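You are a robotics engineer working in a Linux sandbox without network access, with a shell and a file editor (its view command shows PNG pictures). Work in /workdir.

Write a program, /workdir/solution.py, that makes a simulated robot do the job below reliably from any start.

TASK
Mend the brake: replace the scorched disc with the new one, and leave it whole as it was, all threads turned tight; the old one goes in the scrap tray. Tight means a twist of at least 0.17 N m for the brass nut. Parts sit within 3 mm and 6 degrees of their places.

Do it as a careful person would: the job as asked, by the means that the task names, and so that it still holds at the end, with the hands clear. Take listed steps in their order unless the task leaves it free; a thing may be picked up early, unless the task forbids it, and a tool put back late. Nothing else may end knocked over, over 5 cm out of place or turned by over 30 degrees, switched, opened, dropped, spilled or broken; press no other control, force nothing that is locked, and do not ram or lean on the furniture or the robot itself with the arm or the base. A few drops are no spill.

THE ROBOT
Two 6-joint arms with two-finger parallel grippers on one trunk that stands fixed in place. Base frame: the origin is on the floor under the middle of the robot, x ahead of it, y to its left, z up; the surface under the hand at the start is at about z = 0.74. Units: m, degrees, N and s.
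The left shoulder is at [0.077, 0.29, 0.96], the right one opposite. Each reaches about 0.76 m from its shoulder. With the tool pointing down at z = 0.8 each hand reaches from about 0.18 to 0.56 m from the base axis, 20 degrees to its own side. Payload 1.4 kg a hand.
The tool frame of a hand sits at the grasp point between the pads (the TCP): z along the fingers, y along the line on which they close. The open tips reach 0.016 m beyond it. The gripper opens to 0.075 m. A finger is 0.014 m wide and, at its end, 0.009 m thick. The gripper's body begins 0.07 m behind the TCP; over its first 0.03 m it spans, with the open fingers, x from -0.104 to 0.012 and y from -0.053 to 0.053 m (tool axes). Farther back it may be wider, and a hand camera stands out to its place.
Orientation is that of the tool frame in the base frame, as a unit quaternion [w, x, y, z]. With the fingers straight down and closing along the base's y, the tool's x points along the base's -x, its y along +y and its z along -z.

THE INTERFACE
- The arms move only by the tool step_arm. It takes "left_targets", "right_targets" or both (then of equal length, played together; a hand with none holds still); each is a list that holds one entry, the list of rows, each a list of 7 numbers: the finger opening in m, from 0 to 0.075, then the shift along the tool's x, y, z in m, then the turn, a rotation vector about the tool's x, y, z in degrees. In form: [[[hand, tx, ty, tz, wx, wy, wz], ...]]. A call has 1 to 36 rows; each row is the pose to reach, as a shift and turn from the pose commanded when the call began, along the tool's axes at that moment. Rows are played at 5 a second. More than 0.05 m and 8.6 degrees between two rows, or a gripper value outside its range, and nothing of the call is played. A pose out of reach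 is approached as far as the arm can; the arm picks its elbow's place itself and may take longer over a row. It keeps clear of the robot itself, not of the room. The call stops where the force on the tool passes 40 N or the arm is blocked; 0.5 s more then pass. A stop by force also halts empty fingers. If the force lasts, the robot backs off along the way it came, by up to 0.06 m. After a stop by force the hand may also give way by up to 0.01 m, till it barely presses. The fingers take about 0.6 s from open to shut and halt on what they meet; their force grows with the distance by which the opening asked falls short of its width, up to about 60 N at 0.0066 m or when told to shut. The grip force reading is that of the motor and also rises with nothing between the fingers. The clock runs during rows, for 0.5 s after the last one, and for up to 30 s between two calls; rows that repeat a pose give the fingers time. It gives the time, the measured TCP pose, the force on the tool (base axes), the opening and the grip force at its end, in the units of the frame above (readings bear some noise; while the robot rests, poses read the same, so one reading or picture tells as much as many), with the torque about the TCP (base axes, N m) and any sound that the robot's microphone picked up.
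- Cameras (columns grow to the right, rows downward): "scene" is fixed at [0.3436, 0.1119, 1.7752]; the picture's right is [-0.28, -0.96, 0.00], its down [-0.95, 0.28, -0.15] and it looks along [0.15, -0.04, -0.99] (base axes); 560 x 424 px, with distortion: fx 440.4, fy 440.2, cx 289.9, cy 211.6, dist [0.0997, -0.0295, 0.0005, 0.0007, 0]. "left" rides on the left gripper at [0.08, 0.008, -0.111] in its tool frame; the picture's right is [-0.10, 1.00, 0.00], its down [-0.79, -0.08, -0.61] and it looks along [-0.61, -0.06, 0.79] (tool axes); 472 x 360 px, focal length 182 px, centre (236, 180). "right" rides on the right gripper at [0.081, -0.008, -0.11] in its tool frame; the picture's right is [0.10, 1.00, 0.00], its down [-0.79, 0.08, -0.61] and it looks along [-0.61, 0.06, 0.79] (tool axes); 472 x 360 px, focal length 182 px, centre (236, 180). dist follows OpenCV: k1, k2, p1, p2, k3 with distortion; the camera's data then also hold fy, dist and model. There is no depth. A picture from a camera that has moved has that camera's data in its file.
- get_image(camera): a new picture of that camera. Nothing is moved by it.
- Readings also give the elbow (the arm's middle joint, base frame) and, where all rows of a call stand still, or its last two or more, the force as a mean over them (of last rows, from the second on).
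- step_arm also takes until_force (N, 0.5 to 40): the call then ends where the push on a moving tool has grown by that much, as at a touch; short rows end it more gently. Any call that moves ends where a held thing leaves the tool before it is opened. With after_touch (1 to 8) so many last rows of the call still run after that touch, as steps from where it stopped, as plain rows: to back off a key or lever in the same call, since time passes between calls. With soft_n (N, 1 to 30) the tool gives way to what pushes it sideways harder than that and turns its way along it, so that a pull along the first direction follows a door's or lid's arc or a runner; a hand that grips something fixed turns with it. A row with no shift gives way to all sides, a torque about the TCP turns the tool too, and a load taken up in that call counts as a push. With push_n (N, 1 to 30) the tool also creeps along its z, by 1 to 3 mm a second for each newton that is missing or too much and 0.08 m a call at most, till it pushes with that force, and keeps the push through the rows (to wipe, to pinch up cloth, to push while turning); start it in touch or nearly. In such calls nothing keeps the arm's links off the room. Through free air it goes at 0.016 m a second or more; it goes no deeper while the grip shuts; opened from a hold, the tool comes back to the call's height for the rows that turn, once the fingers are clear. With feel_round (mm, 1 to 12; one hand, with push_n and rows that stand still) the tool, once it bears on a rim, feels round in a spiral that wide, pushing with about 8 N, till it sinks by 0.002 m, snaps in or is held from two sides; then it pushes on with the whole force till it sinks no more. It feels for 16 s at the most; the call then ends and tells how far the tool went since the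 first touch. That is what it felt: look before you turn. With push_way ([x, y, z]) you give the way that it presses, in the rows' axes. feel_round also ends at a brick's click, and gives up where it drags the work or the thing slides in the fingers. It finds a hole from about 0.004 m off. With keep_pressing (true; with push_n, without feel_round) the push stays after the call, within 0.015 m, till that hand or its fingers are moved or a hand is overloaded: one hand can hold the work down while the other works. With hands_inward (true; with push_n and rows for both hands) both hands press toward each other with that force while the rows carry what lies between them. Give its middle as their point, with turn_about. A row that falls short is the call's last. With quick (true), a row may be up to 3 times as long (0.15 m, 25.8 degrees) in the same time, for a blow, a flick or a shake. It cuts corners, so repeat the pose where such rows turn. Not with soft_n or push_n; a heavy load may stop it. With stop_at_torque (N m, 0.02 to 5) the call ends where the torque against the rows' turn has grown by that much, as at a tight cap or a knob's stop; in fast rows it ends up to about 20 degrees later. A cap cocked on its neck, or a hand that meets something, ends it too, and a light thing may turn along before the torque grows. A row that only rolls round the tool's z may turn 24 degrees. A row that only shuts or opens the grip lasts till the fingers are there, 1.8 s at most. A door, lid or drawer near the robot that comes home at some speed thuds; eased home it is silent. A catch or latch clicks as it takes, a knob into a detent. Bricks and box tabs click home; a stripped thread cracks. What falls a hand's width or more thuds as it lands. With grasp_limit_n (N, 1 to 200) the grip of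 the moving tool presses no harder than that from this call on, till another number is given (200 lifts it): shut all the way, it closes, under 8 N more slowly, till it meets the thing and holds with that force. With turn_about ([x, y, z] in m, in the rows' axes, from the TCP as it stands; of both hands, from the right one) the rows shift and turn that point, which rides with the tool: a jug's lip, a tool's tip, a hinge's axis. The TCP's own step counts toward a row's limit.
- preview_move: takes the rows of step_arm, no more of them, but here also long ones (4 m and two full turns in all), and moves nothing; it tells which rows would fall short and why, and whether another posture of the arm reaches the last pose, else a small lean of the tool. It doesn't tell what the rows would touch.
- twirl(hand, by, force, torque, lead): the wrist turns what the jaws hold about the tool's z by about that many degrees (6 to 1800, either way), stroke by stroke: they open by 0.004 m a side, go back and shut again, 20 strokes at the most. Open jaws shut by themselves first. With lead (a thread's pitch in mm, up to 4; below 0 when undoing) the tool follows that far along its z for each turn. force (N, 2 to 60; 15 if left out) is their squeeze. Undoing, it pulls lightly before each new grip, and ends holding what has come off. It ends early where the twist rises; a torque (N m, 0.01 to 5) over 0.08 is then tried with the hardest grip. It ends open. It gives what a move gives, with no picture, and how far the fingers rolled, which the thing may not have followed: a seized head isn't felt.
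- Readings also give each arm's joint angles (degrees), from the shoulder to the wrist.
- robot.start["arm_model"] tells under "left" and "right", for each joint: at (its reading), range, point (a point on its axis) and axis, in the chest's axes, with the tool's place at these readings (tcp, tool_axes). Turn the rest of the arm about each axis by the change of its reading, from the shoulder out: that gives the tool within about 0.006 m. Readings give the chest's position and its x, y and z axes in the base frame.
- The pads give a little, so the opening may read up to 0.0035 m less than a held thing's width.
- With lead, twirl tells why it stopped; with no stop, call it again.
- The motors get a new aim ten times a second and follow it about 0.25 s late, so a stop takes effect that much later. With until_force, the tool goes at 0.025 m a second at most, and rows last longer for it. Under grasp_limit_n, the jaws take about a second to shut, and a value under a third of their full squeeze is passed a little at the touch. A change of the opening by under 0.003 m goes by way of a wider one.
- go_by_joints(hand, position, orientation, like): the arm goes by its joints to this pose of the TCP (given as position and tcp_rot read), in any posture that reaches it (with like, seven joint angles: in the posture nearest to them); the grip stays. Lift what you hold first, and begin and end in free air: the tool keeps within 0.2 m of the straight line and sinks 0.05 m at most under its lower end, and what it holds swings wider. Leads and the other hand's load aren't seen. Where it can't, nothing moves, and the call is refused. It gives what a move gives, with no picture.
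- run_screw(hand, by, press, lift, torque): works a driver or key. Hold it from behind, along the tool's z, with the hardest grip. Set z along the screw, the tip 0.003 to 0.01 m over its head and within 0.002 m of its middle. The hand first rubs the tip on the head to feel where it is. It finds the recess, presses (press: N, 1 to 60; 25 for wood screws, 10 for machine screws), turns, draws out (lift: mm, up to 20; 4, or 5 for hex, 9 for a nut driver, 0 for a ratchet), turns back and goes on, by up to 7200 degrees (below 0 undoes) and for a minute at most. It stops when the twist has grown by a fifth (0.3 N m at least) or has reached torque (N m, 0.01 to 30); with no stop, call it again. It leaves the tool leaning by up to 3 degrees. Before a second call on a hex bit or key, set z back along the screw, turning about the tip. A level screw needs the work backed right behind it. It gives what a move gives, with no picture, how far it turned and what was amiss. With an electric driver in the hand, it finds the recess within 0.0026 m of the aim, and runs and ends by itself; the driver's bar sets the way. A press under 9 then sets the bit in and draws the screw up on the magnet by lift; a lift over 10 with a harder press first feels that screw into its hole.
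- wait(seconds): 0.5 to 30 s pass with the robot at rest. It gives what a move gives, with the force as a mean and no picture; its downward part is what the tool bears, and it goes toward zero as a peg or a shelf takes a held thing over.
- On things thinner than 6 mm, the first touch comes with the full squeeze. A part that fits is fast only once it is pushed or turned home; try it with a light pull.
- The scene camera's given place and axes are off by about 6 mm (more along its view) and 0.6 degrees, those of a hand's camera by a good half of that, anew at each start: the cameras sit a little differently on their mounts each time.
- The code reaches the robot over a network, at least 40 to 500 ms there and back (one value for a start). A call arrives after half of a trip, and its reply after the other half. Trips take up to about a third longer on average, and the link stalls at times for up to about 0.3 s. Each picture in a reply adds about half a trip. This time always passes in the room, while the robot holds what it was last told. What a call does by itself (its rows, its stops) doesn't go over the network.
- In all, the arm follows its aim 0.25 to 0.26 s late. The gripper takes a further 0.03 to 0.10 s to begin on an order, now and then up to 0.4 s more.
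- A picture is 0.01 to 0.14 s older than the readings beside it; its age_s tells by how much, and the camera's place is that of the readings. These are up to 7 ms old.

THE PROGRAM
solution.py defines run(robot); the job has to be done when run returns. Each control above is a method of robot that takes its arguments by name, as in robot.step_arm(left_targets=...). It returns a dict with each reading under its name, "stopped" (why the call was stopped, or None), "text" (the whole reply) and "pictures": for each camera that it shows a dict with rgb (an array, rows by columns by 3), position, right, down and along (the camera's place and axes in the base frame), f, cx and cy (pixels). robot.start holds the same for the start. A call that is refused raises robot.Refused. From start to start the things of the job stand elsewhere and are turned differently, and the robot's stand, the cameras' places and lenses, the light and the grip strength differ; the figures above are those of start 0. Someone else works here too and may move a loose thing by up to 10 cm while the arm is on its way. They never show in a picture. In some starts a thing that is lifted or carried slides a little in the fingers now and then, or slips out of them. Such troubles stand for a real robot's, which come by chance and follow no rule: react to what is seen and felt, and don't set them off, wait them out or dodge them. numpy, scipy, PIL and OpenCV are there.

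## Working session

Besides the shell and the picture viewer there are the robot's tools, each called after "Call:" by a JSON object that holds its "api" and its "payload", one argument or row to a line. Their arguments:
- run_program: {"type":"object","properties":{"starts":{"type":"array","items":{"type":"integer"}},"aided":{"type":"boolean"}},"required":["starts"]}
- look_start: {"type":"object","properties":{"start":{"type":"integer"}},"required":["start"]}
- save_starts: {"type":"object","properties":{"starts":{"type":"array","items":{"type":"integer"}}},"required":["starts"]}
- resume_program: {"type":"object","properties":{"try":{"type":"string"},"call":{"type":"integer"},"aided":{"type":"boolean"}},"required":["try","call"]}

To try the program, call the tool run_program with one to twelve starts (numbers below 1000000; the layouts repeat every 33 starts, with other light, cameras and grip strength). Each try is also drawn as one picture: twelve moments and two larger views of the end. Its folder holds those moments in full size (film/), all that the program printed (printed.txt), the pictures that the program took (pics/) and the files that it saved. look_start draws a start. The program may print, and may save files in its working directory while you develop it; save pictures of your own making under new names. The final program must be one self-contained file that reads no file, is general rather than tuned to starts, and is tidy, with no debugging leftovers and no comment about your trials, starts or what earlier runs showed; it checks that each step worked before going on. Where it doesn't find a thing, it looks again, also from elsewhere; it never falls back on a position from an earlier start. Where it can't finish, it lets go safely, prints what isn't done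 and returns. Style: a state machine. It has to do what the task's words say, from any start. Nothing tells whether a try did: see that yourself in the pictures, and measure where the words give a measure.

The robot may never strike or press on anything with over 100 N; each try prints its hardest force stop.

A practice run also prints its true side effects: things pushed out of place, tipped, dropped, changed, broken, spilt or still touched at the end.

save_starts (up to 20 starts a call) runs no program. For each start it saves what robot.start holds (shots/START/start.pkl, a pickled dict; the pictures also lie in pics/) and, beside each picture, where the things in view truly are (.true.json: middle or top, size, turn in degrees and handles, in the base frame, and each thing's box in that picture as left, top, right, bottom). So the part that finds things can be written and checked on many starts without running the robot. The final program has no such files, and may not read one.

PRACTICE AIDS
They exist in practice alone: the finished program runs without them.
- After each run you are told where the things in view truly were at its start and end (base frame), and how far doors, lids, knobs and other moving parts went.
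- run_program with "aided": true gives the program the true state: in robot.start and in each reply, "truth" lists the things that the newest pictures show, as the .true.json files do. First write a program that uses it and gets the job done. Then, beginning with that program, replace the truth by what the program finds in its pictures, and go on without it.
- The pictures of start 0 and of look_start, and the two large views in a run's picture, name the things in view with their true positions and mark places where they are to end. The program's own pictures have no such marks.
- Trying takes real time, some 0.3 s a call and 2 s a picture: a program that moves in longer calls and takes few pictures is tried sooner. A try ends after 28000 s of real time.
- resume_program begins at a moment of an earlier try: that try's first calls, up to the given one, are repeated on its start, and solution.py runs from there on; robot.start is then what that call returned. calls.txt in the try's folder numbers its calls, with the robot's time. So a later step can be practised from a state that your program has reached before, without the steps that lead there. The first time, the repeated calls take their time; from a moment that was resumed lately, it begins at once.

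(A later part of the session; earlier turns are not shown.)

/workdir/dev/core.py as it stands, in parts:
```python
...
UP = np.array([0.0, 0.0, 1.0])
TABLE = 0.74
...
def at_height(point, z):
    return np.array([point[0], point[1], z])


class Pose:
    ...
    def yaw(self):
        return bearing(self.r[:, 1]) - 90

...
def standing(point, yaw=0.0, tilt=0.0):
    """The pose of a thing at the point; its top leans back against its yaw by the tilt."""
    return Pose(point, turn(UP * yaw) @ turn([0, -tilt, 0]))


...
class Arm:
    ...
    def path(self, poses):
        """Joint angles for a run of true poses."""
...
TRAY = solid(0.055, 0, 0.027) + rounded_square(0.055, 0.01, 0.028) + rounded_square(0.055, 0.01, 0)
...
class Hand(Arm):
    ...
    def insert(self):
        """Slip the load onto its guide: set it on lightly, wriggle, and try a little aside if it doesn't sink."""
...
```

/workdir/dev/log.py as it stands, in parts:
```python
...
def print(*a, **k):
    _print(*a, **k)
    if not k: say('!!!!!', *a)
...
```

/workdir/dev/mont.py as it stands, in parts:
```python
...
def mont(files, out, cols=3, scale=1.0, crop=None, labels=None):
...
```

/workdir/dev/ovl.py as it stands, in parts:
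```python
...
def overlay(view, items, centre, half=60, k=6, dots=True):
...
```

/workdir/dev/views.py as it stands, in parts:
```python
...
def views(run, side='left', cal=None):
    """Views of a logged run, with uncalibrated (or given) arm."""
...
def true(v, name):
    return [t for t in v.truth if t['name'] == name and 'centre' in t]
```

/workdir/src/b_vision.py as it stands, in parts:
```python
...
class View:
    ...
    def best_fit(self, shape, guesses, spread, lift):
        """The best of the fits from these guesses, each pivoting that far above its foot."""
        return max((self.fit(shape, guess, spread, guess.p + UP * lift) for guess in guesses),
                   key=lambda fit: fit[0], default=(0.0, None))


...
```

```bash
cd /workdir && cat src/f_hand.py
```

```text
# ---------------------------------------------------------------- handling

WORK_PITCHES, STEEP_PITCHES = (24, 28, 32, 36), (40, 44, 48)


class Hand(Arm):
    """An arm at work on the bench: it looks at things, and takes, carries, sets down and fits the parts."""

    CLEAR = TABLE + 0.085
    VIEWS = ((0.085, 0, 16), (0.045, 0, 16), (0.03, -50, 18), (0.03, -90, 14), (0.03, 0, 30), (0.03, 50, 18),
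             (0.03, 90, 14))

    def __init__(self, link, side, bench):
        super().__init__(link, side)
        self.bench, self.load, self.resting = bench, None, False

    def raised(self, pose):
        """The pose, lifted till the hand and its load pass over everything on the bench."""
        lows = [pose.apply(FINGERTIP)[2] - 0.005, pose.apply(self.mount.p)[2] - 0.02]
        if self.load:
            lows.append((pose @ self.load.held).p[2])
        return self.drawn_in(pose.shifted(UP * max(0.0, self.CLEAR - min(lows))), 0.02, 32)

    def drawn_in(self, pose, most, elbow):
        """The pose, drawn toward the shoulder as far as the arm's reach asks."""
        poses = (pose.shifted(-back * heading(self.azimuth(pose.p))) for back in np.linspace(0, most, 30))
        return next((pose for pose in poses if self.reaches(pose, elbow)), pose)

    def go(self, goal, **options):
        """Travel to the goal, over the top of things unless it is close by."""
        here, self.resting = self.tool(), False
        if apart(here.p, goal.p) < 0.012 and abs(self.facing(goal) - self.facing(here)) < 10:
            self.move(goal, pace=0.01, **options)
        else:
            self.move(*[self.raised(here)] * 2, *[self.raised(goal)] * 2, goal, **options)

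    def withdraw(self):
        self.move(self.raised(self.tool()), pace=0.012)

    def rest(self):
        if not self.resting:
            way = 0 if self.side == "left" else -35
            self.go(pinch(at_height(self.points[0] + 0.2 * heading(way), 0.965), way, 0))
            self.resting = True

    def viewpoint(self, point, swing=0.0, pitch=16.0):
        return self.drawn_in(pinch(point, self.azimuth(point) + swing, pitch), 0.3, 45)

    def calibrate_on(self, thing, spot):
        """Look at a thing from several sides and fit the arm's errors; False if it isn't at the spot."""
        bench, sightings, miss = self.bench, [], np.inf
        shape, top, pose = bench.shape(thing), bench.top(thing), standing(spot)
        for height, swing, pitch in self.VIEWS:
            self.go(self.raised(self.viewpoint(at_height(pose.p, TABLE + top + height), swing, pitch)), opening=0.075)
            view, guesses, spread = self.look(), [pose], [5, 5, 4, 1.5, 1.5, 3]
            if not sightings:
                places = [place for place in bench.spots(view, thing) if apart(place, spot) < 0.1][:2] or [spot]
                guesses = [standing(place + UP * lift, turned) for place in places for turned in thing.turns()
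                           for lift in (-0.006, 0.006)]
                spread = [8, 8, 8, 3, 3, 8]
            quality, seen = view.best_fit(shape, [view.best_fit(shape, guesses, spread, top)[1]], spread, top)
            if quality > bench.GOOD:
                sightings.append((self.q, self.slack.copy(), seen.inverse() @ self.tool()))
                pose, miss = self.calibrate(sightings, seen)
            elif not sightings:
                return False
        self.calibrated = len(sightings) >= 4 and miss < 1.5
        if self.calibrated:
            thing.pose, thing.astray = pose, False
        else:
            self.offsets, self.sag = np.zeros(6), 0.0
        return self.calibrated

    def watch(self, thing=None, needed=True):
        """Take a picture and measure the load and the thing in it; returns the view."""
        view = self.look()
        if self.load:
            self.measure_load(view)
        if thing and not self.bench.see(view, thing) and needed:
            thing.astray = True
            raise Trouble(f"the {thing.name} is not where it was")
        return view

    def measure_load(self, view):
        """Measure how the load sits in the fingers, also if it has slid, and leave it out of the view."""
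        part, tool = self.load, self.tool()
        if abs(self.width() - part.width) > 0.006:
            raise Trouble(f"the {part.name} has left the fingers")
        pivot, keyed = tool.apply(FINGERTIP), 1.0 if part.symmetry else 0.01
        quality, pose = view.fit(part.shape, tool @ part.gripped, [1.5, 1.5, 0.6, 0.7, 0.7, 1.5 * keyed], pivot)
        guesses = [tool @ part.gripped.shifted(slide) for slide in (0 * UP, 0.005 * UP)]
        slid = view.best_fit(part.shape, guesses, [4, 4, 4, 5, 5, 5 * keyed], part.grip_at)
        if slid[0] > quality + 0.08:
            quality, pose = slid
            part.gripped = tool.inverse() @ pose
        if quality > self.bench.FAIR:
            part.held = tool.inverse() @ pose
        view.cover_thing(part.shape, tool @ part.held)

    def locate(self, part):
        """Measure where a part is, on the brake or on the table."""
        self.watch(self.bench.brake if part.fitted else part)
        return self.bench.place(part)

    def stance(self, part, point, pitches, keyed=False, near=None):
        """The easiest yaw and pitch for standing round the part at the point, or None.

        Keyed, the hand faces the part in a way that lets the fingers pass between the brake's studs.
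        """
        azimuth = self.azimuth(point)
        yaws = azimuth + np.arange(-70, 71, 10)
        if part.fitted:
            yaws = [self.work_yaw()]
        elif keyed and part.symmetry:
            yaws = azimuth + wrap(part.pose.yaw() + 60 - azimuth, part.symmetry) + part.symmetry * np.arange(-1, 2)
            yaws = yaws[np.abs(yaws - azimuth) < 75]
        yaws = sorted(yaws, key=lambda yaw: abs(yaw - (azimuth if near is None else near)))
        for pitch, yaw in itertools.product(pitches, yaws):
            tool = pinch(point + UP * part.grip_at, yaw, pitch)
            if self.bench.hand_is_clear(self, tool, part) and self.reaches(tool, 40 if pitch < 46 else 28):
                return yaw, pitch
        return None

    def work_yaw(self):
        """The yaw at the brake in which one stud is straight behind the fingers."""
        brake = self.bench.brake.pose
        ahead = self.azimuth(brake.p) - 10
        return ahead + wrap(brake.yaw() + 60 - ahead, 120)

    def take(self, part, pitches, keyed=False):
        """Pick a part up from the table or off the brake."""
        point, stance = self.bench.place(part), None
        for attempt in range(5):
            stance = (stance and self.stance(part, point, stance[1:], keyed, stance[0])
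                      or self.stance(part, point, pitches, keyed))
            if not stance:
                raise Trouble(f"the {part.name} cannot be taken where it is")
            hover = pinch(point + UP * (part.grip_at + 0.03), *stance)
            if attempt and norm(self.tool().step_to(hover) / [0.008, 0.008, 0.008, 8, 8, 8]) < 1:
                break
            self.go(hover, opening=part.opening)
            point = self.locate(part)
        else:
            raise Trouble(f"the {part.name} does not keep its place")
        self.move(pinch(point + UP * (part.grip_at + 0.012), *stance), pace=0.008)
        if apart(point, self.locate(part)) > 0.01:
            raise Trouble(f"the {part.name} was moved")
        goal = pinch(self.bench.place(part) + UP * part.grip_at, *stance)
        self.move(goal, pace=0.005)
        self.trim(goal, 0.0012, 2)
        self.locate(part)
        self.grip_checked(part, part.squeeze)
        self.hold(part, standing(self.bench.place(part), (self.bench.brake if part.fitted else part).pose.yaw()))
        self.move(self.tool().shifted(UP * (part.entry + 0.004)), pace=0.003, free=False)
        self.withdraw()
        self.watch()

    def grip_checked(self, part, force):
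        if abs(self.grip(0.0, force) + 0.001 - part.width) > 0.004:
            raise Trouble(f"the fingers did not close on the {part.name}")

    def hold(self, part, pose):
        """Note that the part, which stood at this pose, is now the hand's load."""
        held = self.tool().inverse() @ pose
        part.gripped = part.held = Pose(held.p * [1, 0, 1], held.r)
        self.load, part.fitted, part.tight = part, False, False

    def let_go(self):
        """Open the fingers a little round the load, which stays where it is."""
        part = self.load
        part.pose = self.tool() @ part.held
        self.grip(min(part.opening, part.width + 0.012))
        self.load = part.held = part.gripped = None

    def set_down(self, point):
        """Stand the load at the point, over which the hand has to be, and see that it stays there."""
        part, yaw = self.load, self.facing(self.tool())
        self.move(part.tool_for(point + UP * 0.006, yaw), pace=0.008)
        self.trim(part.tool_for(point + UP * 0.006, yaw), 0.002, 1)
        self.move(part.tool_for(point - UP * 0.002, yaw), pace=0.003, free=False)
        self.let_go()
        part.pose = standing(at_height(part.pose.p, point[2]), part.pose.yaw())
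        self.move(self.tool().shifted(UP * 0.035), pace=0.008, opening=self.opening)
        self.grip(part.opening)
        self.watch(part)

    def carry_over(self, point, height):
        part = self.load
        pitch = 180 - part.held.inverse().tilt()
        stance = self.stance(part, point, [pitch])
        if not stance:
            raise Trouble(f"the {part.name} cannot be set down there")
        self.go(part.tool_for(point + UP * height, stance[0]))

    def park(self, near, hands):
        """Set the load down on bare table near a point, within easy reach of these hands."""
        for _ in range(3):
            spot = self.bench.free_spot(self.load, near, hands)
            self.carry_over(spot, 0.04)
            self.bench.note_bare_table(self.watch(), spot)
            if apart(self.bench.free_spot(self.load, spot, hands), spot) < 0.008:
                return self.set_down(spot)
        raise Trouble(f"the table is not bare where the {self.load.name} was to go")

    def put_in_tray(self):
        tray = self.bench.tray
        for _ in range(3):
            aim = tray.pose.p
            self.carry_over(aim + UP * TRAY_FLOOR, 0.055)
            self.watch(tray)
            if apart(aim, tray.pose.p) < 0.008:
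                return self.set_down(tray.pose.p + UP * TRAY_FLOOR)
        raise Trouble("the scrap tray does not keep its place")

    def over_seat(self, rise, yaw=None, offset=0.0):
        """The tool pose that has the load at that height over its seat; without a yaw, keyed to the brake."""
        part, bench = self.load, self.bench
        if yaw is None:
            yaw = self.work_yaw()
            if part.symmetry:
                yaw += wrap(bench.brake.pose.yaw() + part.held.inverse().yaw() - yaw, part.symmetry)
        return part.tool_for(bench.seat(part, rise) + offset, yaw)

    def load_rise(self):
        return (self.tool() @ self.load.held).p[2] - self.bench.seat(self.load)[2]

    def approach_seat(self, yaw=None):
        """Bring the load over its seat, well above the studs."""
        for _ in range(4):
            goal = self.over_seat(self.load.entry + 0.02, yaw)
            self.go(goal)
            self.watch(self.bench.brake)
            if apart(goal.p, self.over_seat(self.load.entry + 0.02, yaw).p) < 0.005:
                return self.trim(self.over_seat(self.load.entry + 0.02, yaw), 0.0015, 2)
        raise Trouble("the brake does not keep its place")

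    def aim_at_seat(self, yaw=None, offset=0.0):
        """Hold the load just over its guide, by eye."""
        rise = self.load.entry + 0.003
        self.move(self.over_seat(rise, yaw, offset), pace=0.006)
        self.watch(self.bench.brake, needed=False)
        self.trim(self.over_seat(rise, yaw, offset), 0.0007)

    def insert(self):
        """Slip the load onto its guide: set it on lightly, wriggle, and try a little aside if it doesn't sink."""
        part = self.load
        self.approach_seat()
        ring_of = [0.0012 * heading(angle) for angle in (0, 120, 240, 60, 180, 300)]
        for offset in [0 * UP, 0 * UP] + ring_of + [2 * offset for offset in ring_of]:
            self.aim_at_seat(offset=offset)
            goal = self.over_seat(part.entry - 0.004, offset=offset)
            self.move(goal, pace=0.002, free=False)
            if self.load_rise() > part.entry - 0.003:
                axis = self.bench.seat(part)
                twists = [goal.nudged(np.r_[0, 0, 0, UP * angle], axis) for angle in (2, 4, 1, -2, -4, -2, 0)]
                self.follow(twists, force=-UP * 1.5)
            if self.load_rise() < part.entry - 0.003:
                return
        raise Trouble(f"the {part.name} does not go on")

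    def press_home(self, forces):
        """Push the load down to its seat with rising force, and ease off; returns whether it clicked."""
        goal = self.tool().shifted(-UP * self.load_rise())
        for force in forces:
            self.move(goal, pace=0.002, force=-UP * force)
            clicked = "click" in self.link.text
            if clicked:
                break
        self.ease()
        return clicked

    def ease(self):
        """Take the force off the tool."""
        self.follow([self.tool()], settle=2, free=False)
```

```bash
cd /workdir && cat src/g_nuts.py src/h_job.py; cat dev/log.py dev/x_survey.py dev/build.sh
```

```text
class Spanner:
    """Turns one nut with a hand's fingers, stroke by stroke, in the widest swing that the arm has there."""

    RUN_GRIP, HARD_GRIP, SEAT_TORQUE, TIGHT_TORQUE = 25, 200, 0.1, 0.24

    def __init__(self, hand, nut):
        self.hand, self.nut, self.bench = hand, nut, hand.bench
        point = self.bench.seat(nut, nut.grip_at)
        azimuth, sweeps = hand.azimuth(point), []
        for pitch in range(12, 40, 4):
            halves = [len(list(itertools.takewhile(
                lambda swing: hand.reaches(pinch(point, azimuth + way * swing, pitch)), range(5, 105, 5)))) * 5
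                for way in (-1, 1)]
            sweeps.append((sum(halves) - 3 * pitch if sum(halves) > 40 else -np.inf, pitch, *halves))
        score, self.pitch, below, above = max(sweeps)
        if score == -np.inf:
            raise Trouble("a nut is out of reach")
        self.low, self.high = azimuth - below, azimuth + above
        self.brisk = hand.radius(point) < 0.5

    def point(self):
        """Where the fingertips go: round the nut's head, and over the plate's boss."""
        return self.bench.seat(self.nut, max(BOSS_TOP + 0.0025 - self.nut.seat[2], self.nut.rise + 0.0125))

    def swing(self, last, step, start=None, climb=0.0, hump=0.0, **options):
        """Swing round the nut to that yaw, in steps of so many degrees; returns whether a twist stopped it."""
        first, start = self.hand.facing(self.hand.tool()), self.point() if start is None else start
        shares = np.linspace(0, 1, int(np.ceil(max(abs(last - first) / step, 1))) + 1)[1:]
        heights = climb * shares + hump * np.minimum(1, 2 * np.sin(np.pi * shares))
        poses = [pinch(start + UP * height, first + share * (last - first), self.pitch)
                 for share, height in zip(shares, heights)]
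        return self.hand.follow(poses, **options, **({"quick": True} if step > 8 else {}))

    def stand_round(self, yaw):
        """Bring the open fingers round the nut at that yaw, and measure how high the nut stands."""
        hand, nut = self.hand, self.nut
        if norm(hand.tool().apply(FINGERTIP) - self.point()) < 0.012:
            self.swing(yaw, 14 if self.brisk else 7, hump=0.008, opening=nut.opening)
        else:
            for _ in range(3):
                point = self.point()
                hand.go(pinch(point + UP * 0.025, yaw, self.pitch), opening=nut.opening)
                hand.watch(self.bench.brake)
                if apart(point, self.point()) < 0.006:
                    break
            hand.move(pinch(self.point(), yaw, self.pitch), pace=0.008)
        quality, rise, _ = self.bench.sits(hand.watch(self.bench.brake), nut, [nut.rise])
        if quality > self.bench.FAIR and abs(rise - nut.rise) > 0.0015:
            nut.rise = float(np.clip((rise + nut.rise) / 2, 1e-4, nut.entry))
        if hand.trim(pinch(self.point(), yaw, self.pitch), 0.002) > 0.005:
            raise Trouble("the fingers do not come round the nut")

    def stroke(self, last, step, press=0.0, **options):
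        """Turn the gripped nut to that yaw and count its rise; returns whether a twist stopped it."""
        hand, nut = self.hand, self.nut
        first, force = hand.facing(hand.tool()), -UP * press if press else None
        if press:
            hand.follow([pinch(self.point(), first, self.pitch)], settle=1, force=force)
        stopped = self.swing(last, step, climb=(last - first) / 360 * THREAD_PITCH, settle=1, free=False, force=force,
                             **options)
        if hand.width() < nut.width - 0.005:
            raise Trouble("the fingers lost the nut")
        nut.rise = max(1e-4, nut.rise + (hand.facing(hand.tool()) - first) / 360 * THREAD_PITCH)
        if press and not stopped:
            hand.ease()
        return stopped

    def comes_off(self):
        """Pull lightly at the gripped nut: True if it follows, else the hand is back where it was."""
        hand, start = self.hand, self.hand.tool()
        for pull in (0.007, 0.011, 0.015, 0.019):
            hand.move(start.shifted(UP * pull), free=False, settle=2)
            if hand.tool().p[2] > start.p[2] + 0.007:
                return True
            if hand.reading("wrist_force")[2] < -6 and hand.tool().p[2] < start.p[2] + 0.004:
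                break
        hand.move(start, free=False, settle=1)
        return False

    def leave(self):
        self.hand.grip(self.nut.opening)
        self.hand.withdraw()

    def undo(self):
        """Unscrew the nut till it is the hand's load."""
        hand, nut = self.hand, self.nut
        for count in range(int(2 * 360 * THREAD_LENGTH / THREAD_PITCH / (self.high - self.low))):
            self.stand_round(self.low)
            if nut.tight or (count % 5 == 4 and nut.rise < 0.002):
                hand.grip_checked(nut, self.HARD_GRIP)
                self.stroke(self.low + 30, 5, press=12)
                nut.tight = False
            self.stroke(self.high, 14 if self.brisk else 7, opening=0.0, grasp_limit_n=self.RUN_GRIP)
            if nut.rise > THREAD_LENGTH - 0.0002:
                hand.grip(0.0, nut.squeeze)
                held = hand.tool().inverse() @ standing(self.bench.seat(nut, THREAD_LENGTH))
                if self.comes_off():
                    hand.hold(nut, hand.tool() @ held)
                    hand.withdraw()
                    hand.watch(self.bench.brake)
                    return
                nut.rise = min(nut.rise, THREAD_LENGTH)
        raise Trouble("a nut does not come off")

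    def start(self):
        """Set the held nut on its stud and turn it till the thread has taken it."""
        hand, nut = self.hand, self.nut
        hand.approach_seat(self.high)
        for offset in [0 * UP] * 2 + [0.0015 * heading(angle) for angle in (0, 120, 240)]:
            hand.aim_at_seat(self.high, offset)
            hand.move(hand.over_seat(THREAD_LENGTH, self.high, offset), pace=0.002, force=-UP * 3)
            yaws = np.linspace(self.high, self.low, int((self.high - self.low) / 7) + 2)[1:]
            hand.follow([hand.over_seat(THREAD_LENGTH, yaw, offset) for yaw in yaws], settle=1, force=-UP * 3)
            if hand.load_rise() < nut.entry + 0.001 and not self.comes_off():
                hand.let_go()
                nut.fitted, nut.rise = True, THREAD_LENGTH - (self.high - self.low) / 360 * THREAD_PITCH
                return
            hand.move(*[hand.over_seat(nut.entry + 0.012, yaw) for yaw in (self.low, self.high)])
        raise Trouble("a nut does not take the thread")

    def run_down(self):
        """Screw the nut down till it bears on the plate."""
        hand, nut, travel = self.hand, self.nut, (self.high - self.low) / 360 * THREAD_PITCH
        for _ in range(int(2 * THREAD_LENGTH / travel)):
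            self.stand_round(self.high)
            near = nut.rise - travel < 0.0008
            hand.grip_checked(nut, 40 if near else self.RUN_GRIP)
            step = 14 if self.brisk and not near else 7
            if self.stroke(self.low, step, press=8 * near, stop_at_torque=self.SEAT_TORQUE) and nut.rise < 0.001:
                nut.rise = 0.0
                return self.leave()
        raise Trouble("a nut does not come down on the plate")

    def tighten(self):
        """Turn the nut tight with the hardest grip, pressing the brake on the table meanwhile."""
        hand, nut, first = self.hand, self.nut, (self.low + self.high) / 2 + 15
        self.stand_round(first)
        hand.grip_checked(nut, self.HARD_GRIP)
        nut.tight = self.stroke(first - 24, 1.5, press=14, stop_at_torque=self.TIGHT_TORQUE)
        self.leave()
        if not nut.tight:
            raise Trouble("a nut did not come tight")
        nut.rise = 0.0


# ---------------------------------------------------------------- the job

class Job:
    """The state machine: each state is one step with one thing, and the bench tells which is due."""

    LOOKOUTS = ((0.37, 0.13, -5, 8), (0.34, 0.28, 5, 2), (0.27, 0.12, -20, -2), (0.33, 0.03, -35, 10))
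    MOST_TRIES = 7

    def __init__(self, robot):
        self.link, self.bench = Link(robot), Bench()
        self.left, self.right = self.hands = [Hand(self.link, side, self.bench) for side in ("left", "right")]
        self.mapped = self.inspected = False

    def due(self):
        """The states still to be gone through, in their order, each with its thing."""
        bench = self.bench
        states = [(self.calibrate, bench.brake, not self.left.calibrated), (self.map, bench.brake, not self.mapped)]
        states += [(self.put_away, hand.load, True) for hand in self.hands if hand.load]
        states += [(self.search, thing, thing.astray) for thing in bench.things]
        if bench.old_disc.fitted:
            states += [(self.unscrew, nut, nut.fitted) for nut in bench.nuts]
            states += [(self.take_off, part, part.fitted) for part in (bench.plate, bench.collar)]
        states += [(self.scrap, bench.old_disc, not bench.scrapped())]
        states += [(self.fit, part, not part.fitted) for part in (bench.new_disc, bench.collar, bench.plate)]
        for nut in bench.nuts[::-1]:
            states += [(self.start, nut, not nut.fitted), (self.run_down, nut, nut.rise > 0.0005)]
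        states += [(self.tighten, nut, not nut.tight) for nut in bench.nuts]
        states += [(self.inspect, bench.brake, not self.inspected)]
        return [(state, thing) for state, thing, due in states if due]

    def run(self):
        tries = Counter()
        while self.due():
            state, thing = self.due()[0]
            tries[state, thing] += 1
            if tries[state, thing] > self.MOST_TRIES:
                break
            self.attempt(state, thing)
        self.attempt(self.finish, self.bench.brake)
        left = [f"{state.__name__.replace('_', ' ')}: {thing.name}" for state, thing in self.due()]
        print("Not done: " + "; ".join(left) if left else "The brake is mended.")

    def attempt(self, state, thing):
        try:
            state(thing)
        except (Trouble, self.link.robot.Refused) as trouble:
            print(f"{state.__name__}: {trouble}")
            for hand in self.hands:
                self.recover(hand)

    def recover(self, hand):
        """Get a hand clear of the work after a step that went wrong."""
        for _ in range(3):
            try:
                part = hand.load
                if part and abs(hand.width() - part.width) > 0.006:
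                    hand.let_go()
                    part.astray = True
                if not hand.load and hand.opening == 0:
                    hand.grip(min(hand.width() + 0.012, 0.075))
                return hand.resting or hand.withdraw()
            except (Trouble, self.link.robot.Refused) as trouble:
                print(f"recover: {trouble}")

    def use(self, hand):
        """Give the bench to one hand."""
        (self.right if hand is self.left else self.left).rest()
        if hand is self.right and not hand.calibrated and not hand.calibrate_on(self.bench.tray, self.bench.tray.pose.p):
            self.bench.tray.astray = True
            raise Trouble("the right hand does not find the scrap tray")
        return hand

    def parking(self):
        return self.bench.brake.pose.p + [-0.03, 0.13, 0]

    def overviews(self):
        """Views of the table from the left hand, from one lookout after the other."""
        hand = self.use(self.left)
        for x, y, yaw, pitch in self.LOOKOUTS:
            hand.go(pinch(np.array([x, y, 0.96]), yaw, pitch), opening=0.075)
            yield hand.look()

    def calibrate(self, brake):
        for view in self.overviews():
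            if any(self.left.calibrate_on(brake, spot) for spot in self.bench.spots(view, brake)[:2]):
                return
        raise Trouble("the brake is not in sight")

    def map(self, _):
        for view in self.overviews():
            self.bench.note_bare_table(view)
            for thing in self.bench.things:
                if thing.astray:
                    self.bench.discover(view, thing)
        self.mapped = True

    def search(self, thing):
        for view in self.overviews():
            self.bench.note_bare_table(view)
            if self.bench.discover(view, thing):
                return
        raise Trouble(f"the {thing.name} is not in sight")

    def put_away(self, part):
        hand = self.left if self.left.load is part else self.right
        hand.park(self.parking() if hand is self.left else hand.tool().p, [hand])

    def unscrew(self, nut):
        Spanner(self.use(self.left), nut).undo()
        self.left.park(self.parking(), [self.left])

    def take_off(self, part):
        self.use(self.left).take(part, WORK_PITCHES)
        self.left.park(self.parking(), [self.left])

    def pass_on(self, part, to):
        """Have whichever hand can take the part set it down within easy reach of the hand given."""
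        for pitches, hand in itertools.product((WORK_PITCHES, STEEP_PITCHES), self.hands):
            if hand.stance(part, self.bench.place(part), pitches):
                self.use(hand).take(part, pitches)
                middle = (hand.points[0] + to.points[0]) / 2
                near = self.parking() if hand is to is self.left else middle + [0.36, 0, 0]
                return hand.park(near, {hand, to})
        raise Trouble(f"the {part.name} is out of reach")

    def scrap(self, disc):
        floor = self.bench.tray.pose.p + UP * TRAY_FLOOR
        for hand in self.hands[:1] if disc.fitted else self.hands:
            pitches = [pitch for pitch in WORK_PITCHES
                       if hand.reaches(pinch(floor, hand.azimuth(floor), pitch), 45)]
            if hand.stance(disc, self.bench.place(disc), pitches):
                self.use(hand).take(disc, pitches)
                return hand.put_in_tray()
        self.pass_on(disc, min(self.hands, key=lambda hand: hand.radius(floor)))

    def fetch(self, part, pitches):
        """Have the left hand take a loose part in a way that suits its seat."""
        if not self.left.stance(part, part.pose.p, pitches, keyed=True):
            self.pass_on(part, self.left)
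        self.use(self.left).take(part, pitches, keyed=True)

    def fit(self, part):
        hand, bench = self.left, self.bench
        self.fetch(part, WORK_PITCHES)
        hand.insert()
        clicked = hand.press_home((6, 10, 15, 20, 26) if part is bench.collar else (4,))
        hand.let_go()
        part.fitted, part.rise = True, 0.0
        hand.move(hand.tool().shifted(UP * 0.03), pace=0.008)
        quality, rise, tilt = bench.sits(hand.watch(bench.brake), part, (0, part.entry / 2, part.entry))
        if quality < bench.FAIR or rise > 0.002 or tilt > 4:
            raise Trouble(f"the {part.name} is not on its seat")

    def start(self, nut):
        spanner = Spanner(self.left, nut)
        self.fetch(nut, [spanner.pitch])
        spanner.start()

    def run_down(self, nut):
        Spanner(self.use(self.left), nut).run_down()

    def tighten(self, nut):
        Spanner(self.use(self.left), nut).tighten()

    def inspect(self, brake):
        hand = self.use(self.left)
        hand.go(hand.viewpoint(brake.pose.p + UP * 0.11), opening=0.075)
        hand.watch(brake)
        self.inspected = True

    def finish(self, _):
        for hand in self.hands:
            hand.rest()


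def run(robot):
    Job(robot).run()


import pickle, time, sys
np.set_printoptions(precision=4, suppress=True, linewidth=200)
LOG = []
_out = open('dev.txt', 'w')
BASE = [0]
def say(*a):
    print(BASE[0] + len(LOG) - 1, *a, file=_out, flush=True)
_call = Link.call
def short(t):
    return {'brass nut': 'N', 'brake body': 'B', 'end plate': 'P', 'new disc': 'D', 'scorched disc': 'O', 'scrap tray': 'T', 'retaining collar': 'C'}.get(t['name'], t['name']) + ' %d %d %d y%d' % (*np.round(np.array(t['centre']) * 1000), t.get('yaw') or 0) + (' t%d' % t['tilt'] if t.get('tilt') else '')
TRUTH = {}
def _logged(self, name, **kw):
    if not LOG: LOG.append(('start', {}, self.robot.start))
    t = time.time(); o = _call(self, name, **kw); LOG.append((name, kw, o)); o['real'] = time.time() - t
    extra = [l for l in o['text'].split('\n') if l and not l.startswith(('left_', 'right_', 'chest', 'clock', 'left joints', 'right joints', 'taken'))]
    if extra: say('   >>', name, ' | '.join(extra)[:600])
    if name == 'get_image' and 'truth' in o:
        TRUTH['now'] = o
        s = [short(t) for t in o['truth'] if 'centre' in t and t['name'] in ('brass nut', 'brake body', 'end plate', 'new disc', 'scorched disc', 'scrap tray', 'retaining collar')]
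        new = [x for x in s if x not in TRUTH.get('old', ())]
        if new: say('   truth', ' | '.join(new))
        TRUTH['old'] = (list(TRUTH.get('old', ())) + new)[-14:]
    return o
Link.call = _logged
def save(): pickle.dump(LOG, open('log.pkl', 'wb'))
def mm(step): return np.round(step * [1000, 1000, 1000, 1, 1, 1], 1)
def brief(pose): return 'None' if pose is None else '%.1f %.1f %.1f y%.1f t%.1f' % (*pose.p * 1000, pose.yaw(), pose.tilt())
def caller(k=2):
    names = []; f = sys._getframe(k)
    while f and len(names) < 2:
        if f.f_code.co_name not in ('move', 'follow', 'swing', 'go', 'wrapped', 'watch'): names.append(f.f_code.co_name)
        f = f.f_back
    return '<'.join(names)
def show(tag, A, goal=None):
    o = A.link.readings; h = A.side; T = A.tool()
    say(tag, 't', o['clock'], h[0], np.round(T.p * 1000, 1), 'y%.0f' % A.facing(T), '' if goal is None else mm(goal.step_to(T)), 'F', o[h + '_wrist_force'], 'Mz', o[h + '_moment'][2], 'op', o[h + '_opening'], o.get(h + '_finger_force'), ('rise %.1f' % (A.load_rise() * 1000)) if A.load and apart(T.p, A.bench.seat(A.load)) < .02 else '')
def after(cls, name):
    def deco(hook):
        f = getattr(cls, name)
        def wrapped(self, *a, **k):
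            r = f(self, *a, **k); hook(self, r, *a, **k); return r
        wrapped.__name__ = name; setattr(cls, name, wrapped)
    return deco
@after(Arm, 'follow')
def _(A, r, poses, **k): show(caller(3), A, poses[-1])
@after(Arm, 'grip')
def _(A, r, *a): show('grip<' + caller(3), A)
FITS = []
@after(View, 'best_fit')
def _(V, r, *a): FITS.append(r[0])
@after(Bench, 'see')
def _(B, r, view, thing, *a): say(' see', thing.name, 'ok' if r else 'FAILED', 'q', np.round(FITS, 2), brief(thing.pose)); FITS.clear()
@after(Bench, 'discover')
def _(B, r, view, thing): say(' discover', thing.name, r, 'q', np.round(FITS, 2), brief(thing.pose)); FITS.clear()
@after(Bench, 'sits')
def _(B, r, view, part, *a): say(' sits', part.name, 'q %.2f rise %.1f tilt %.1f' % (r[0], r[1] * 1000, r[2]), 'count %.1f' % (part.rise * 1000)); FITS.clear()
@after(Hand, 'measure_load')
def _(A, r, view):
    p = A.load; P = A.tool() @ p.held
    say(' load', p.name, 'q', np.round(FITS, 2), brief(P), 'held-gripped', mm((A.tool() @ p.gripped).step_to(P))); FITS.clear()
@after(Arm, 'calibrate')
def _(A, r, s, *a): say(' cal', len(s), 'q', np.round(FITS, 2), 'miss %.2f' % r[1], brief(r[0]), 'off', np.round(A.offsets, 1), 'sag %.1f play %.2f' % (A.sag * 1000, A.play[0])); FITS.clear()
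_attempt = Job.attempt
def attempt(self, state, thing):
    say('=====', state.__name__, thing.name, 'real %.0f' % (time.time() - T0)); checkpoint(self); _attempt(self, state, thing)
Job.attempt = attempt
T0 = time.time()
_print = print
def print(*a, **k):
    _print(*a, **k)
    if not k: say('!!!!!', *a)
class _Out(pickle.Pickler):
    def persistent_id(self, o):
        if isinstance(o, Link): return 'Link()'
        if isinstance(o, type) and globals().get(o.__name__) is o and o.__module__ == Link.__module__: return o.__name__
        if isinstance(o, Shape) and any(o is globals()[n] for n in ('BODY', 'PLATE', 'NUT', 'COLLAR', 'DISC', 'TRAY')): return next(n for n in ('BODY', 'PLATE', 'NUT', 'COLLAR', 'DISC', 'TRAY') if o is globals()[n])
def checkpoint(job):
    n = BASE[0] + len(LOG) - 1
    if LOG:
        with open('ck_%d.pkl' % n, 'wb') as f: _Out(f).dump((job, {k: v for k, v in job.link.readings.items() if k != 'pictures'}, None))
def restore(robot, run, n):
    link = Link(robot)
    class In(pickle.Unpickler):
        def persistent_load(self, pid): return link if pid == 'Link()' else globals()[pid]
    job, link.readings, _ = In(open('/workdir/runs/%s/ck_%d.pkl' % (run, n), 'rb')).load()
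    BASE[0] = n; LOG.append(('start', {}, robot.start))
    return job
def main(robot): Job(robot).run()
def run(robot):
    try: main(robot)
    finally: save()
def main(robot):
    J = Job(robot)
    for _ in range(4):
        state, thing = J.due()[0]
        if state.__name__ not in ('calibrate', 'map', 'search'): break
        J.attempt(state, thing)
    J.attempt(lambda t: J.use(J.right), J.bench.tray); checkpoint(J)
#!/bin/sh
cd /workdir; cat src/*.py > dev/core.py; cat dev/core.py "$@" > solution.py; python3 -m py_compile solution.py; date
```

```bash
cd /workdir; ls dev runs; cat dev/views.py dev/t_disc.py dev/ovl.py dev/mont.py; cat runs/012_start23/dev.txt | cut -c1-220
```

```text
dev:
base.py
base2.py
build.sh
core.py
e1.py
e10.py
e2.py
e3.py
e4.py
e4b.py
e5.py
e6.py
e7.py
e8.py
e9.py
fit0.py
kin.py
lay.py
log.py
mock.py
mont.py
ov.py
ovl.py
plot.py
sub.py
t1.py
t2.py
t3.py
t4.py
t5.py
t6.py
t7.py
t_disc.py
views.py
x_survey.py

runs:
003_start14
004_start19
004_start20
004_start4
004_start7
005_start14
005_start23
005_start7
006_start14
007_start14
008_start14
009_start14
009_start7
010_start1
010_start10
010_start14
010_start23
010_start5
010_start7
011_start14
012_start13
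012_start15
012_start16
012_start17
012_start19
012_start23
012_start24
012_start26
012_start29
012_start31
012_start5
012_start6
import sys, pickle, glob; sys.path.insert(0,'/workdir/dev')
from core import *
def views(run, side='left', cal=None):
    """Views of a logged run, with uncalibrated (or given) arm."""
    L = pickle.load(open(f'/workdir/runs/{run}/log.pkl','rb'))
    class R: start = L[0][2]
    link = Link(R); A = Hand(link, side, Bench())
    if cal is not None: A.offsets, A.sag = cal
    for i, (name, kw, o) in enumerate(L):
        if 'left_position' in o: link.readings = o; A.q = A.read()
        if name == 'get_image' and kw['camera'] == side:
            v = View(o['pictures'][side], A.tool() @ A.mount); v.cover_gripper(A.mount, A.width()); v.rgb = o['pictures'][side]['rgb']; v.truth = o.get('truth'); v.tool = A.tool(); v.i = i
            yield v
def true(v, name):
    return [t for t in v.truth if t['name'] == name and 'centre' in t]
import sys, time; sys.path.insert(0,'/workdir/dev')
from views import *; from lay import truth
for n in map(int, sys.argv[1:]):
    T={t['name']:np.array(t['centre']) for t in truth(n)}; seen=set()
    for v in views(f'012_start{n}'):
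        key=tuple(np.round(v.tool.p[:2]/.03)) if v.tool.p[2]>.95 else None
        if v.tool.p[2]<.95 or any(apart(v.tool.p,np.array(k))<.03 for k in seen): continue
        seen.add(tuple(v.tool.p)); s=f'{n} {v.i}'; t0=time.time()
        for name,attr in (('brake body','brake'),('scrap tray','tray'),('new disc','new_disc')):
            b=Bench(); th=getattr(b,attr); s+=' | '+attr[:4]
            for sp in b.spots(v,th):
                q,p=b.rough_fit(v,th,sp); d=apart(sp,T[name])
                s+=' %s%.2f'%('*' if d<.06 else '',q)+('(%d,%d,z%d,t%.0f)'%(d*1000,apart(p.p,T[name])*1000,p.p[2]*1000-740,p.tilt()) if d<.06 else '')
        print(s,'%.0fs'%(time.time()-t0),flush=True)
import sys; sys.path.insert(0,'/workdir/dev')
from core import *
from PIL import Image, ImageDraw
def overlay(view, items, centre, half=60, k=6, dots=True):
    u,v = np.round(view.project(np.asarray(centre))).astype(int)
    box=(u-half,v-half,u+half,v+half)
    im=Image.fromarray(view.rgb).crop(box).resize((2*half*k,)*2,Image.BICUBIC); d=ImageDraw.Draw(im)
    if dots:
      for shape,pose in items:
        pts,_=shape.outline(pose.inverse().apply(view.pose.p))
        for x,y in view.project(pose.apply(pts)):
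            x=(x+.5-box[0])*k; y=(y+.5-box[1])*k; d.ellipse([x-1,y-1,x+1,y+1],fill=(0,255,0))
    return np.array(im)
import sys
from PIL import Image, ImageDraw
def mont(files, out, cols=3, scale=1.0, crop=None, labels=None):
    ims=[Image.open(f).convert('RGB') if isinstance(f,str) else Image.fromarray(f) for f in files]
    if crop: ims=[i.crop(crop) for i in ims]
    ims=[i.resize((int(i.width*scale),int(i.height*scale)),Image.BICUBIC) for i in ims]
    w=max(i.width for i in ims); h=max(i.height for i in ims)
    rows=(len(ims)+cols-1)//cols
    M=Image.new('RGB',(w*cols,h*rows))
    for k,i in enumerate(ims):
        l=labels[k] if labels else (files[k].split('/')[-1] if isinstance(files[k],str) else str(k))
        ImageDraw.Draw(i).text((3,3),str(l),fill=(255,0,255))
        M.paste(i,(w*(k%cols),h*(k//cols)))
    M.save(out)
-1 ===== calibrate brake real 1
1 rest<use t 5.4 r [ 223.2 -413.1  978.8] y-35 [-0.7  1.4 -2.2  0.5  0.7  0.1] F [-2.2, 2.9, -1.8] Mz -0.03 op 0.0752 0.0 
2 overviews<calibrate t 8.5 l [368.3 128.9 975.8] y-5 [ 0.6 -1.3 -1.1 -0.1 -0.  -0.4] F [-4.7, 1.1, -1.4] Mz 0.06 op 0.075 0.1 
3    truth D 475 -17 744 y-156 | P 555 110 788 y-90 | N 594 110 798 y-90 | N 536 144 798 y-90 | N 536 76 798 y-90 | B 555 110 767 y-90
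4 calibrate_on<<genexpr> t 14.9 l [556.  354.9 914.9] y6 [-1.6  2.8  1.6  0.1  0.2  0.3] F [-8.7, -1.6, -2.4] Mz 0.04 op 0.075 0.1 
6 calibrate_on<<genexpr> t 22.5 l [519.5 113.2 914.3] y-22 [-2.5 -3.1  0.9 -0.2  0.1 -0.3] F [-8.6, 2.6, -2.9] Mz 0.01 op 0.075 0.0 
7    truth T 582 -203 754 y-82
7  cal 1 q [0.26 0.25 0.7  0.71] miss 0.00 549.8 113.1 740.0 y-0.1 t0.0 off [ 0.   0.1  0.1  1.5  0.9 -0.4] sag -1.9 play 0.14
8 calibrate_on<<genexpr> t 28.7 l [534.4 120.1 870.4] y-21 [-1.6  1.7 -2.9  0.3  0.5  0.2] F [0.9, -0.8, 0.8] Mz -0.05 op 0.075 0.2 
9  cal 2 q [0.69 0.69] miss 0.12 550.7 112.2 740.0 y-1.1 t0.0 off [-0.   0.4  0.2  1.1  0.7 -1.3] sag -4.0 play 0.14
10 calibrate_on<<genexpr> t 34.2 l [539.7 120.2 860.8] y-71 [ 0.3 -0.3  2.4  0.  -0.1  0.2] F [-8.4, 1.7, -2.0] Mz 0.07 op 0.075 0.0 
11  cal 3 q [0.65 0.65] miss 0.42 550.1 114.0 740.0 y1.0 t0.0 off [-0.   0.2  0.2  1.4  1.4  0.7] sag -2.6 play 0.11
12 calibrate_on<<genexpr> t 39.7 l [521.  130.4 852.7] y-110 [-1.4  2.  -5.5  0.2  0.5  0.4] F [7.4, -0.7, 0.5] Mz 0.04 op 0.075 0.0 
13  cal 4 q [0.66 0.66] miss 0.67 550.4 114.2 740.0 y0.9 t0.0 off [ 0.   0.2 -0.1  1.5  1.5  0.7] sag -1.3 play 0.12
14 calibrate_on<<genexpr> t 46.8 l [543.9 118.1 853.4] y-21 [-0.   1.4 -4.9  0.2  0.6 -0.2] F [6.4, -1.8, -0.3] Mz -0.04 op 0.075 0.0 
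15  cal 5 q [0.63 0.63] miss 0.64 548.7 114.6 740.0 y0.9 t0.0 off [ 0.  -0.4  1.3  0.8  1.5  0.6] sag -2.5 play 0.12
16 calibrate_on<<genexpr> t 52.4 l [535.7 115.2 862.1] y29 [ 1.  -0.7  3.7 -0.2 -0.4  0.1] F [-8.1, 4.2, -0.6] Mz -0.05 op 0.075 0.1 
17  cal 6 q [0.66 0.66] miss 0.73 548.9 114.2 740.0 y0.7 t0.0 off [-0.  -0.4  1.2  0.9  1.3  0.5] sag -2.5 play 0.14
18 calibrate_on<<genexpr> t 58.0 l [517.9 121.5 858.6] y69 [-0.7 -0.3  0.4  0.1 -0.1 -0.3] F [5.7, -3.0, 1.1] Mz -0.04 op 0.075 0.1 
19  cal 7 q [0.67 0.67] miss 0.78 549.3 113.7 740.0 y0.6 t0.0 off [ 0.  -0.3  1.1  0.8  1.1  0.3] sag -2.7 play 0.15
19 ===== map brake real 87
20 overviews<map t 65.1 l [368.  131.5 976.8] y-5 [ 0.2  1.3 -0.   0.  -0.2  0.4] F [4.1, -2.4, 2.2] Mz 0.08 op 0.075 0.0 
21  discover scrap tray False q [0.34] None
21  discover new disc True q [0.88] 467.6 -11.3 738.7 y-14.2 t0.2
22 overviews<map t 70.4 l [338.4 280.5 976.2] y5 [-1.   0.5 -0.  -0.   0.1 -0.1] F [4.8, -0.3, 1.2] Mz 0.02 op 0.075 0.1 
23  discover scrap tray True q [0.57] 568.1 -189.2 737.3 y8.4 t1.3
24 overviews<map t 75.7 l [269.3 119.5 975.3] y-20 [-1.2 -0.3 -0.9  0.4  0.3 -0.1] F [-3.4, 2.0, -2.2] Mz -0.07 op 0.075 0.1 
26 overviews<map t 80.1 l [329.3  31.2 976.8] y-35 [ 1.5 -0.4 -0.2 -0.1 -0.   0.2] F [-3.8, 3.9, -2.5] Mz 0.05 op 0.075 0.0 
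27 ===== <lambda> scrap tray real 111
28 rest<use t 86.1 l [259.6 300.2 981.8] y-0 [-0.7  0.1  0.8  0.1 -0.4 -0.1] F [2.3, -0.8, 1.9] Mz 0.04 op 0.075 0.1 
29 calibrate_on<use t 92.1 r [ 563.4 -191.   870. ] y12 [-0.3 -0.8  0.6 -0.  -0.3 -0.1] F [-6.5, -1.4, -0.7] Mz -0.03 op 0.0752 0.0 
30  cal 1 q [0.69 0.77] miss 0.00 591.6 -202.6 740.0 y5.9 t0.0 off [ 0.   0.  -0.  -0.2  1.  -0.5] sag 1.1 play 0.14
31 calibrate_on<use t 96.8 r [ 582.4 -206.5  849.1] y10 [ 5.4 -1.3  3.7  0.1 -1.  -0.1] F [-7.1, -2.1, 0.3] Mz 0.04 op 0.0752 0.0 
32  cal 2 q [0.77 0.77] miss 0.14 591.0 -203.9 740.0 y4.6 t0.0 off [ 0.  -0.1  0.  -0.1  1.4  0.7] sag 1.5 play 0.16
33 calibrate_on<use t 101.8 r [ 578.4 -204.   849.4] y-40 [ 1.3 -1.4  4.2 -0.4 -0.3  0. ] F [-8.9, -2.5, -0.8] Mz 0.05 op 0.0752 0.0 
34  cal 3 q [0.56 0.58] miss 1.09 594.3 -202.0 740.0 y5.2 t0.0 off [ 0.   0.8 -0.7 -0.5  1.  -0. ] sag -1.8 play 0.17
35 calibrate_on<use t 106.8 r [ 548.  -205.7  838.1] y-79 [-4.9  0.2 -7.5 -0.1  1.5  0.3] F [9.5, 2.2, 0.1] Mz 0.07 op 0.0752 0.0 
36  cal 4 q [0.57 0.57] miss 1.70 593.0 -200.6 740.0 y4.5 t0.0 off [-0.   0.7 -1.1  0.1  0.9  0.7] sag 1.6 play 0.12
37 calibrate_on<use t 113.8 r [ 586.7 -202.4  840. ] y10 [ 0.5 -0.4 -3.9  0.1  0.2 -0.2] F [6.1, 1.7, -1.0] Mz -0.06 op 0.0752 0.0 
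38  cal 5 q [0.67 0.67] miss 1.81 589.7 -202.6 740.0 y4.7 t0.0 off [-0.  -0.4 -0.7  1.1  1.1  0.4] sag 9.6 play 0.14
39 calibrate_on<use t 119.2 r [ 581.8 -208.9  849.8] y60 [ 4.8 -0.2  4.6  0.2 -1.1 -0.1] F [-0.1, -0.2, 0.1] Mz -0.02 op 0.0752 0.0 
40  cal 6 q [0.63 0.6 ] miss 2.20 587.6 -201.3 740.0 y5.0 t0.0 off [-0.  -1.  -0.2  1.1  0.7  0.4] sag 10.7 play 0.19
41 calibrate_on<use t 124.3 r [ 544.1 -214.   841.3] y100 [-3.5 -1.6 -4.2 -0.2  1.  -0.3] F [6.3, -0.2, -0.3] Mz -0.06 op 0.0752 0.1 
42 !!!!! <lambda>: the right hand does not find the scrap tray
43 withdraw<recover t 127.0 r [ 548.8 -210.7  850. ] y101 [ 2.8  0.6  4.6  0.  -0.7  0.1] F [4.3, 0.9, -0.3] Mz -0.06 op 0.0752 0.1 
```

```bash
cd /workdir && export OMP_NUM_THREADS=1 && cat > dev/t_tray.py <<'EOF'
import sys; sys.path.insert(0,'/workdir/dev')
from views import *; from ovl import overlay; from mont import mont
ims=[]
for v in views('012_start23','right'):
    t=true(v,'scrap tray')[0]
    q,p=v.best_fit(TRAY,[standing(at_height(np.array(t['centre'])+d,TABLE),t['yaw']) for d in ([0,0,0],[.008,0,0])],[8,8,8,3,3,8],.028)
    q,p=v.best_fit(TRAY,[p],[8,8,8,3,3,8],.028)
    print(v.i,q,p.p,p.yaw(),t)
    ims.append(overlay(v,[(TRAY,p)],p.p+UP*.015,half=90,k=3))
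mont(ims[:6],'pics/tray.png',cols=3)
EOF
python3 dev/t_tray.py | cut -c1-250
```

```text
30 0.7660207094415693 [ 0.588434   -0.19602736  0.74063667] -84.10005214167536 {'name': 'scrap tray', 'centre': [0.582, -0.203, 0.754], 'size': [0.11, 0.11, 0.028], 'yaw': -82.0, 'tilt': 0, 'foot_top_z': [0.74, 0.768]}
32 0.7682529291061778 [ 0.5892287  -0.19950555  0.74106166] -84.58233316307495 {'name': 'scrap tray', 'centre': [0.582, -0.203, 0.754], 'size': [0.11, 0.11, 0.028], 'yaw': -82.0, 'tilt': 0, 'foot_top_z': [0.74, 0.768]}
34 0.6929937176479097 [ 0.59163138 -0.19940818  0.73876282] -83.84886791070933 {'name': 'scrap tray', 'centre': [0.582, -0.203, 0.754], 'size': [0.11, 0.11, 0.028], 'yaw': -82.0, 'tilt': 0, 'foot_top_z': [0.74, 0.768]}
36 0.6032266047999113 [ 0.58902775 -0.20372104  0.74391903] -84.66708980207657 {'name': 'scrap tray', 'centre': [0.582, -0.203, 0.754], 'size': [0.11, 0.11, 0.028], 'yaw': -82.0, 'tilt': 0, 'foot_top_z': [0.74, 0.768]}
38 0.6811568683846021 [ 0.59064637 -0.19834494  0.74382296] -84.2276946815922 {'name': 'scrap tray', 'centre': [0.582, -0.203, 0.754], 'size': [0.11, 0.11, 0.028], 'yaw': -82.0, 'tilt': 0, 'foot_top_z': [0.74, 0.768]}
40 0.5726200080112662 [ 0.58601375 -0.20061885  0.74244081] -84.25562172488728 {'name': 'scrap tray', 'centre': [0.582, -0.203, 0.754], 'size': [0.11, 0.11, 0.028], 'yaw': -82.0, 'tilt': 0, 'foot_top_z': [0.74, 0.768]}
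42 0.6618360836564063 [ 0.58429613 -0.20248091  0.74247808] -84.06468808606473 {'name': 'scrap tray', 'centre': [0.582, -0.203, 0.754], 'size': [0.11, 0.11, 0.028], 'yaw': -82.0, 'tilt': 0, 'foot_top_z': [0.74, 0.768]}
```

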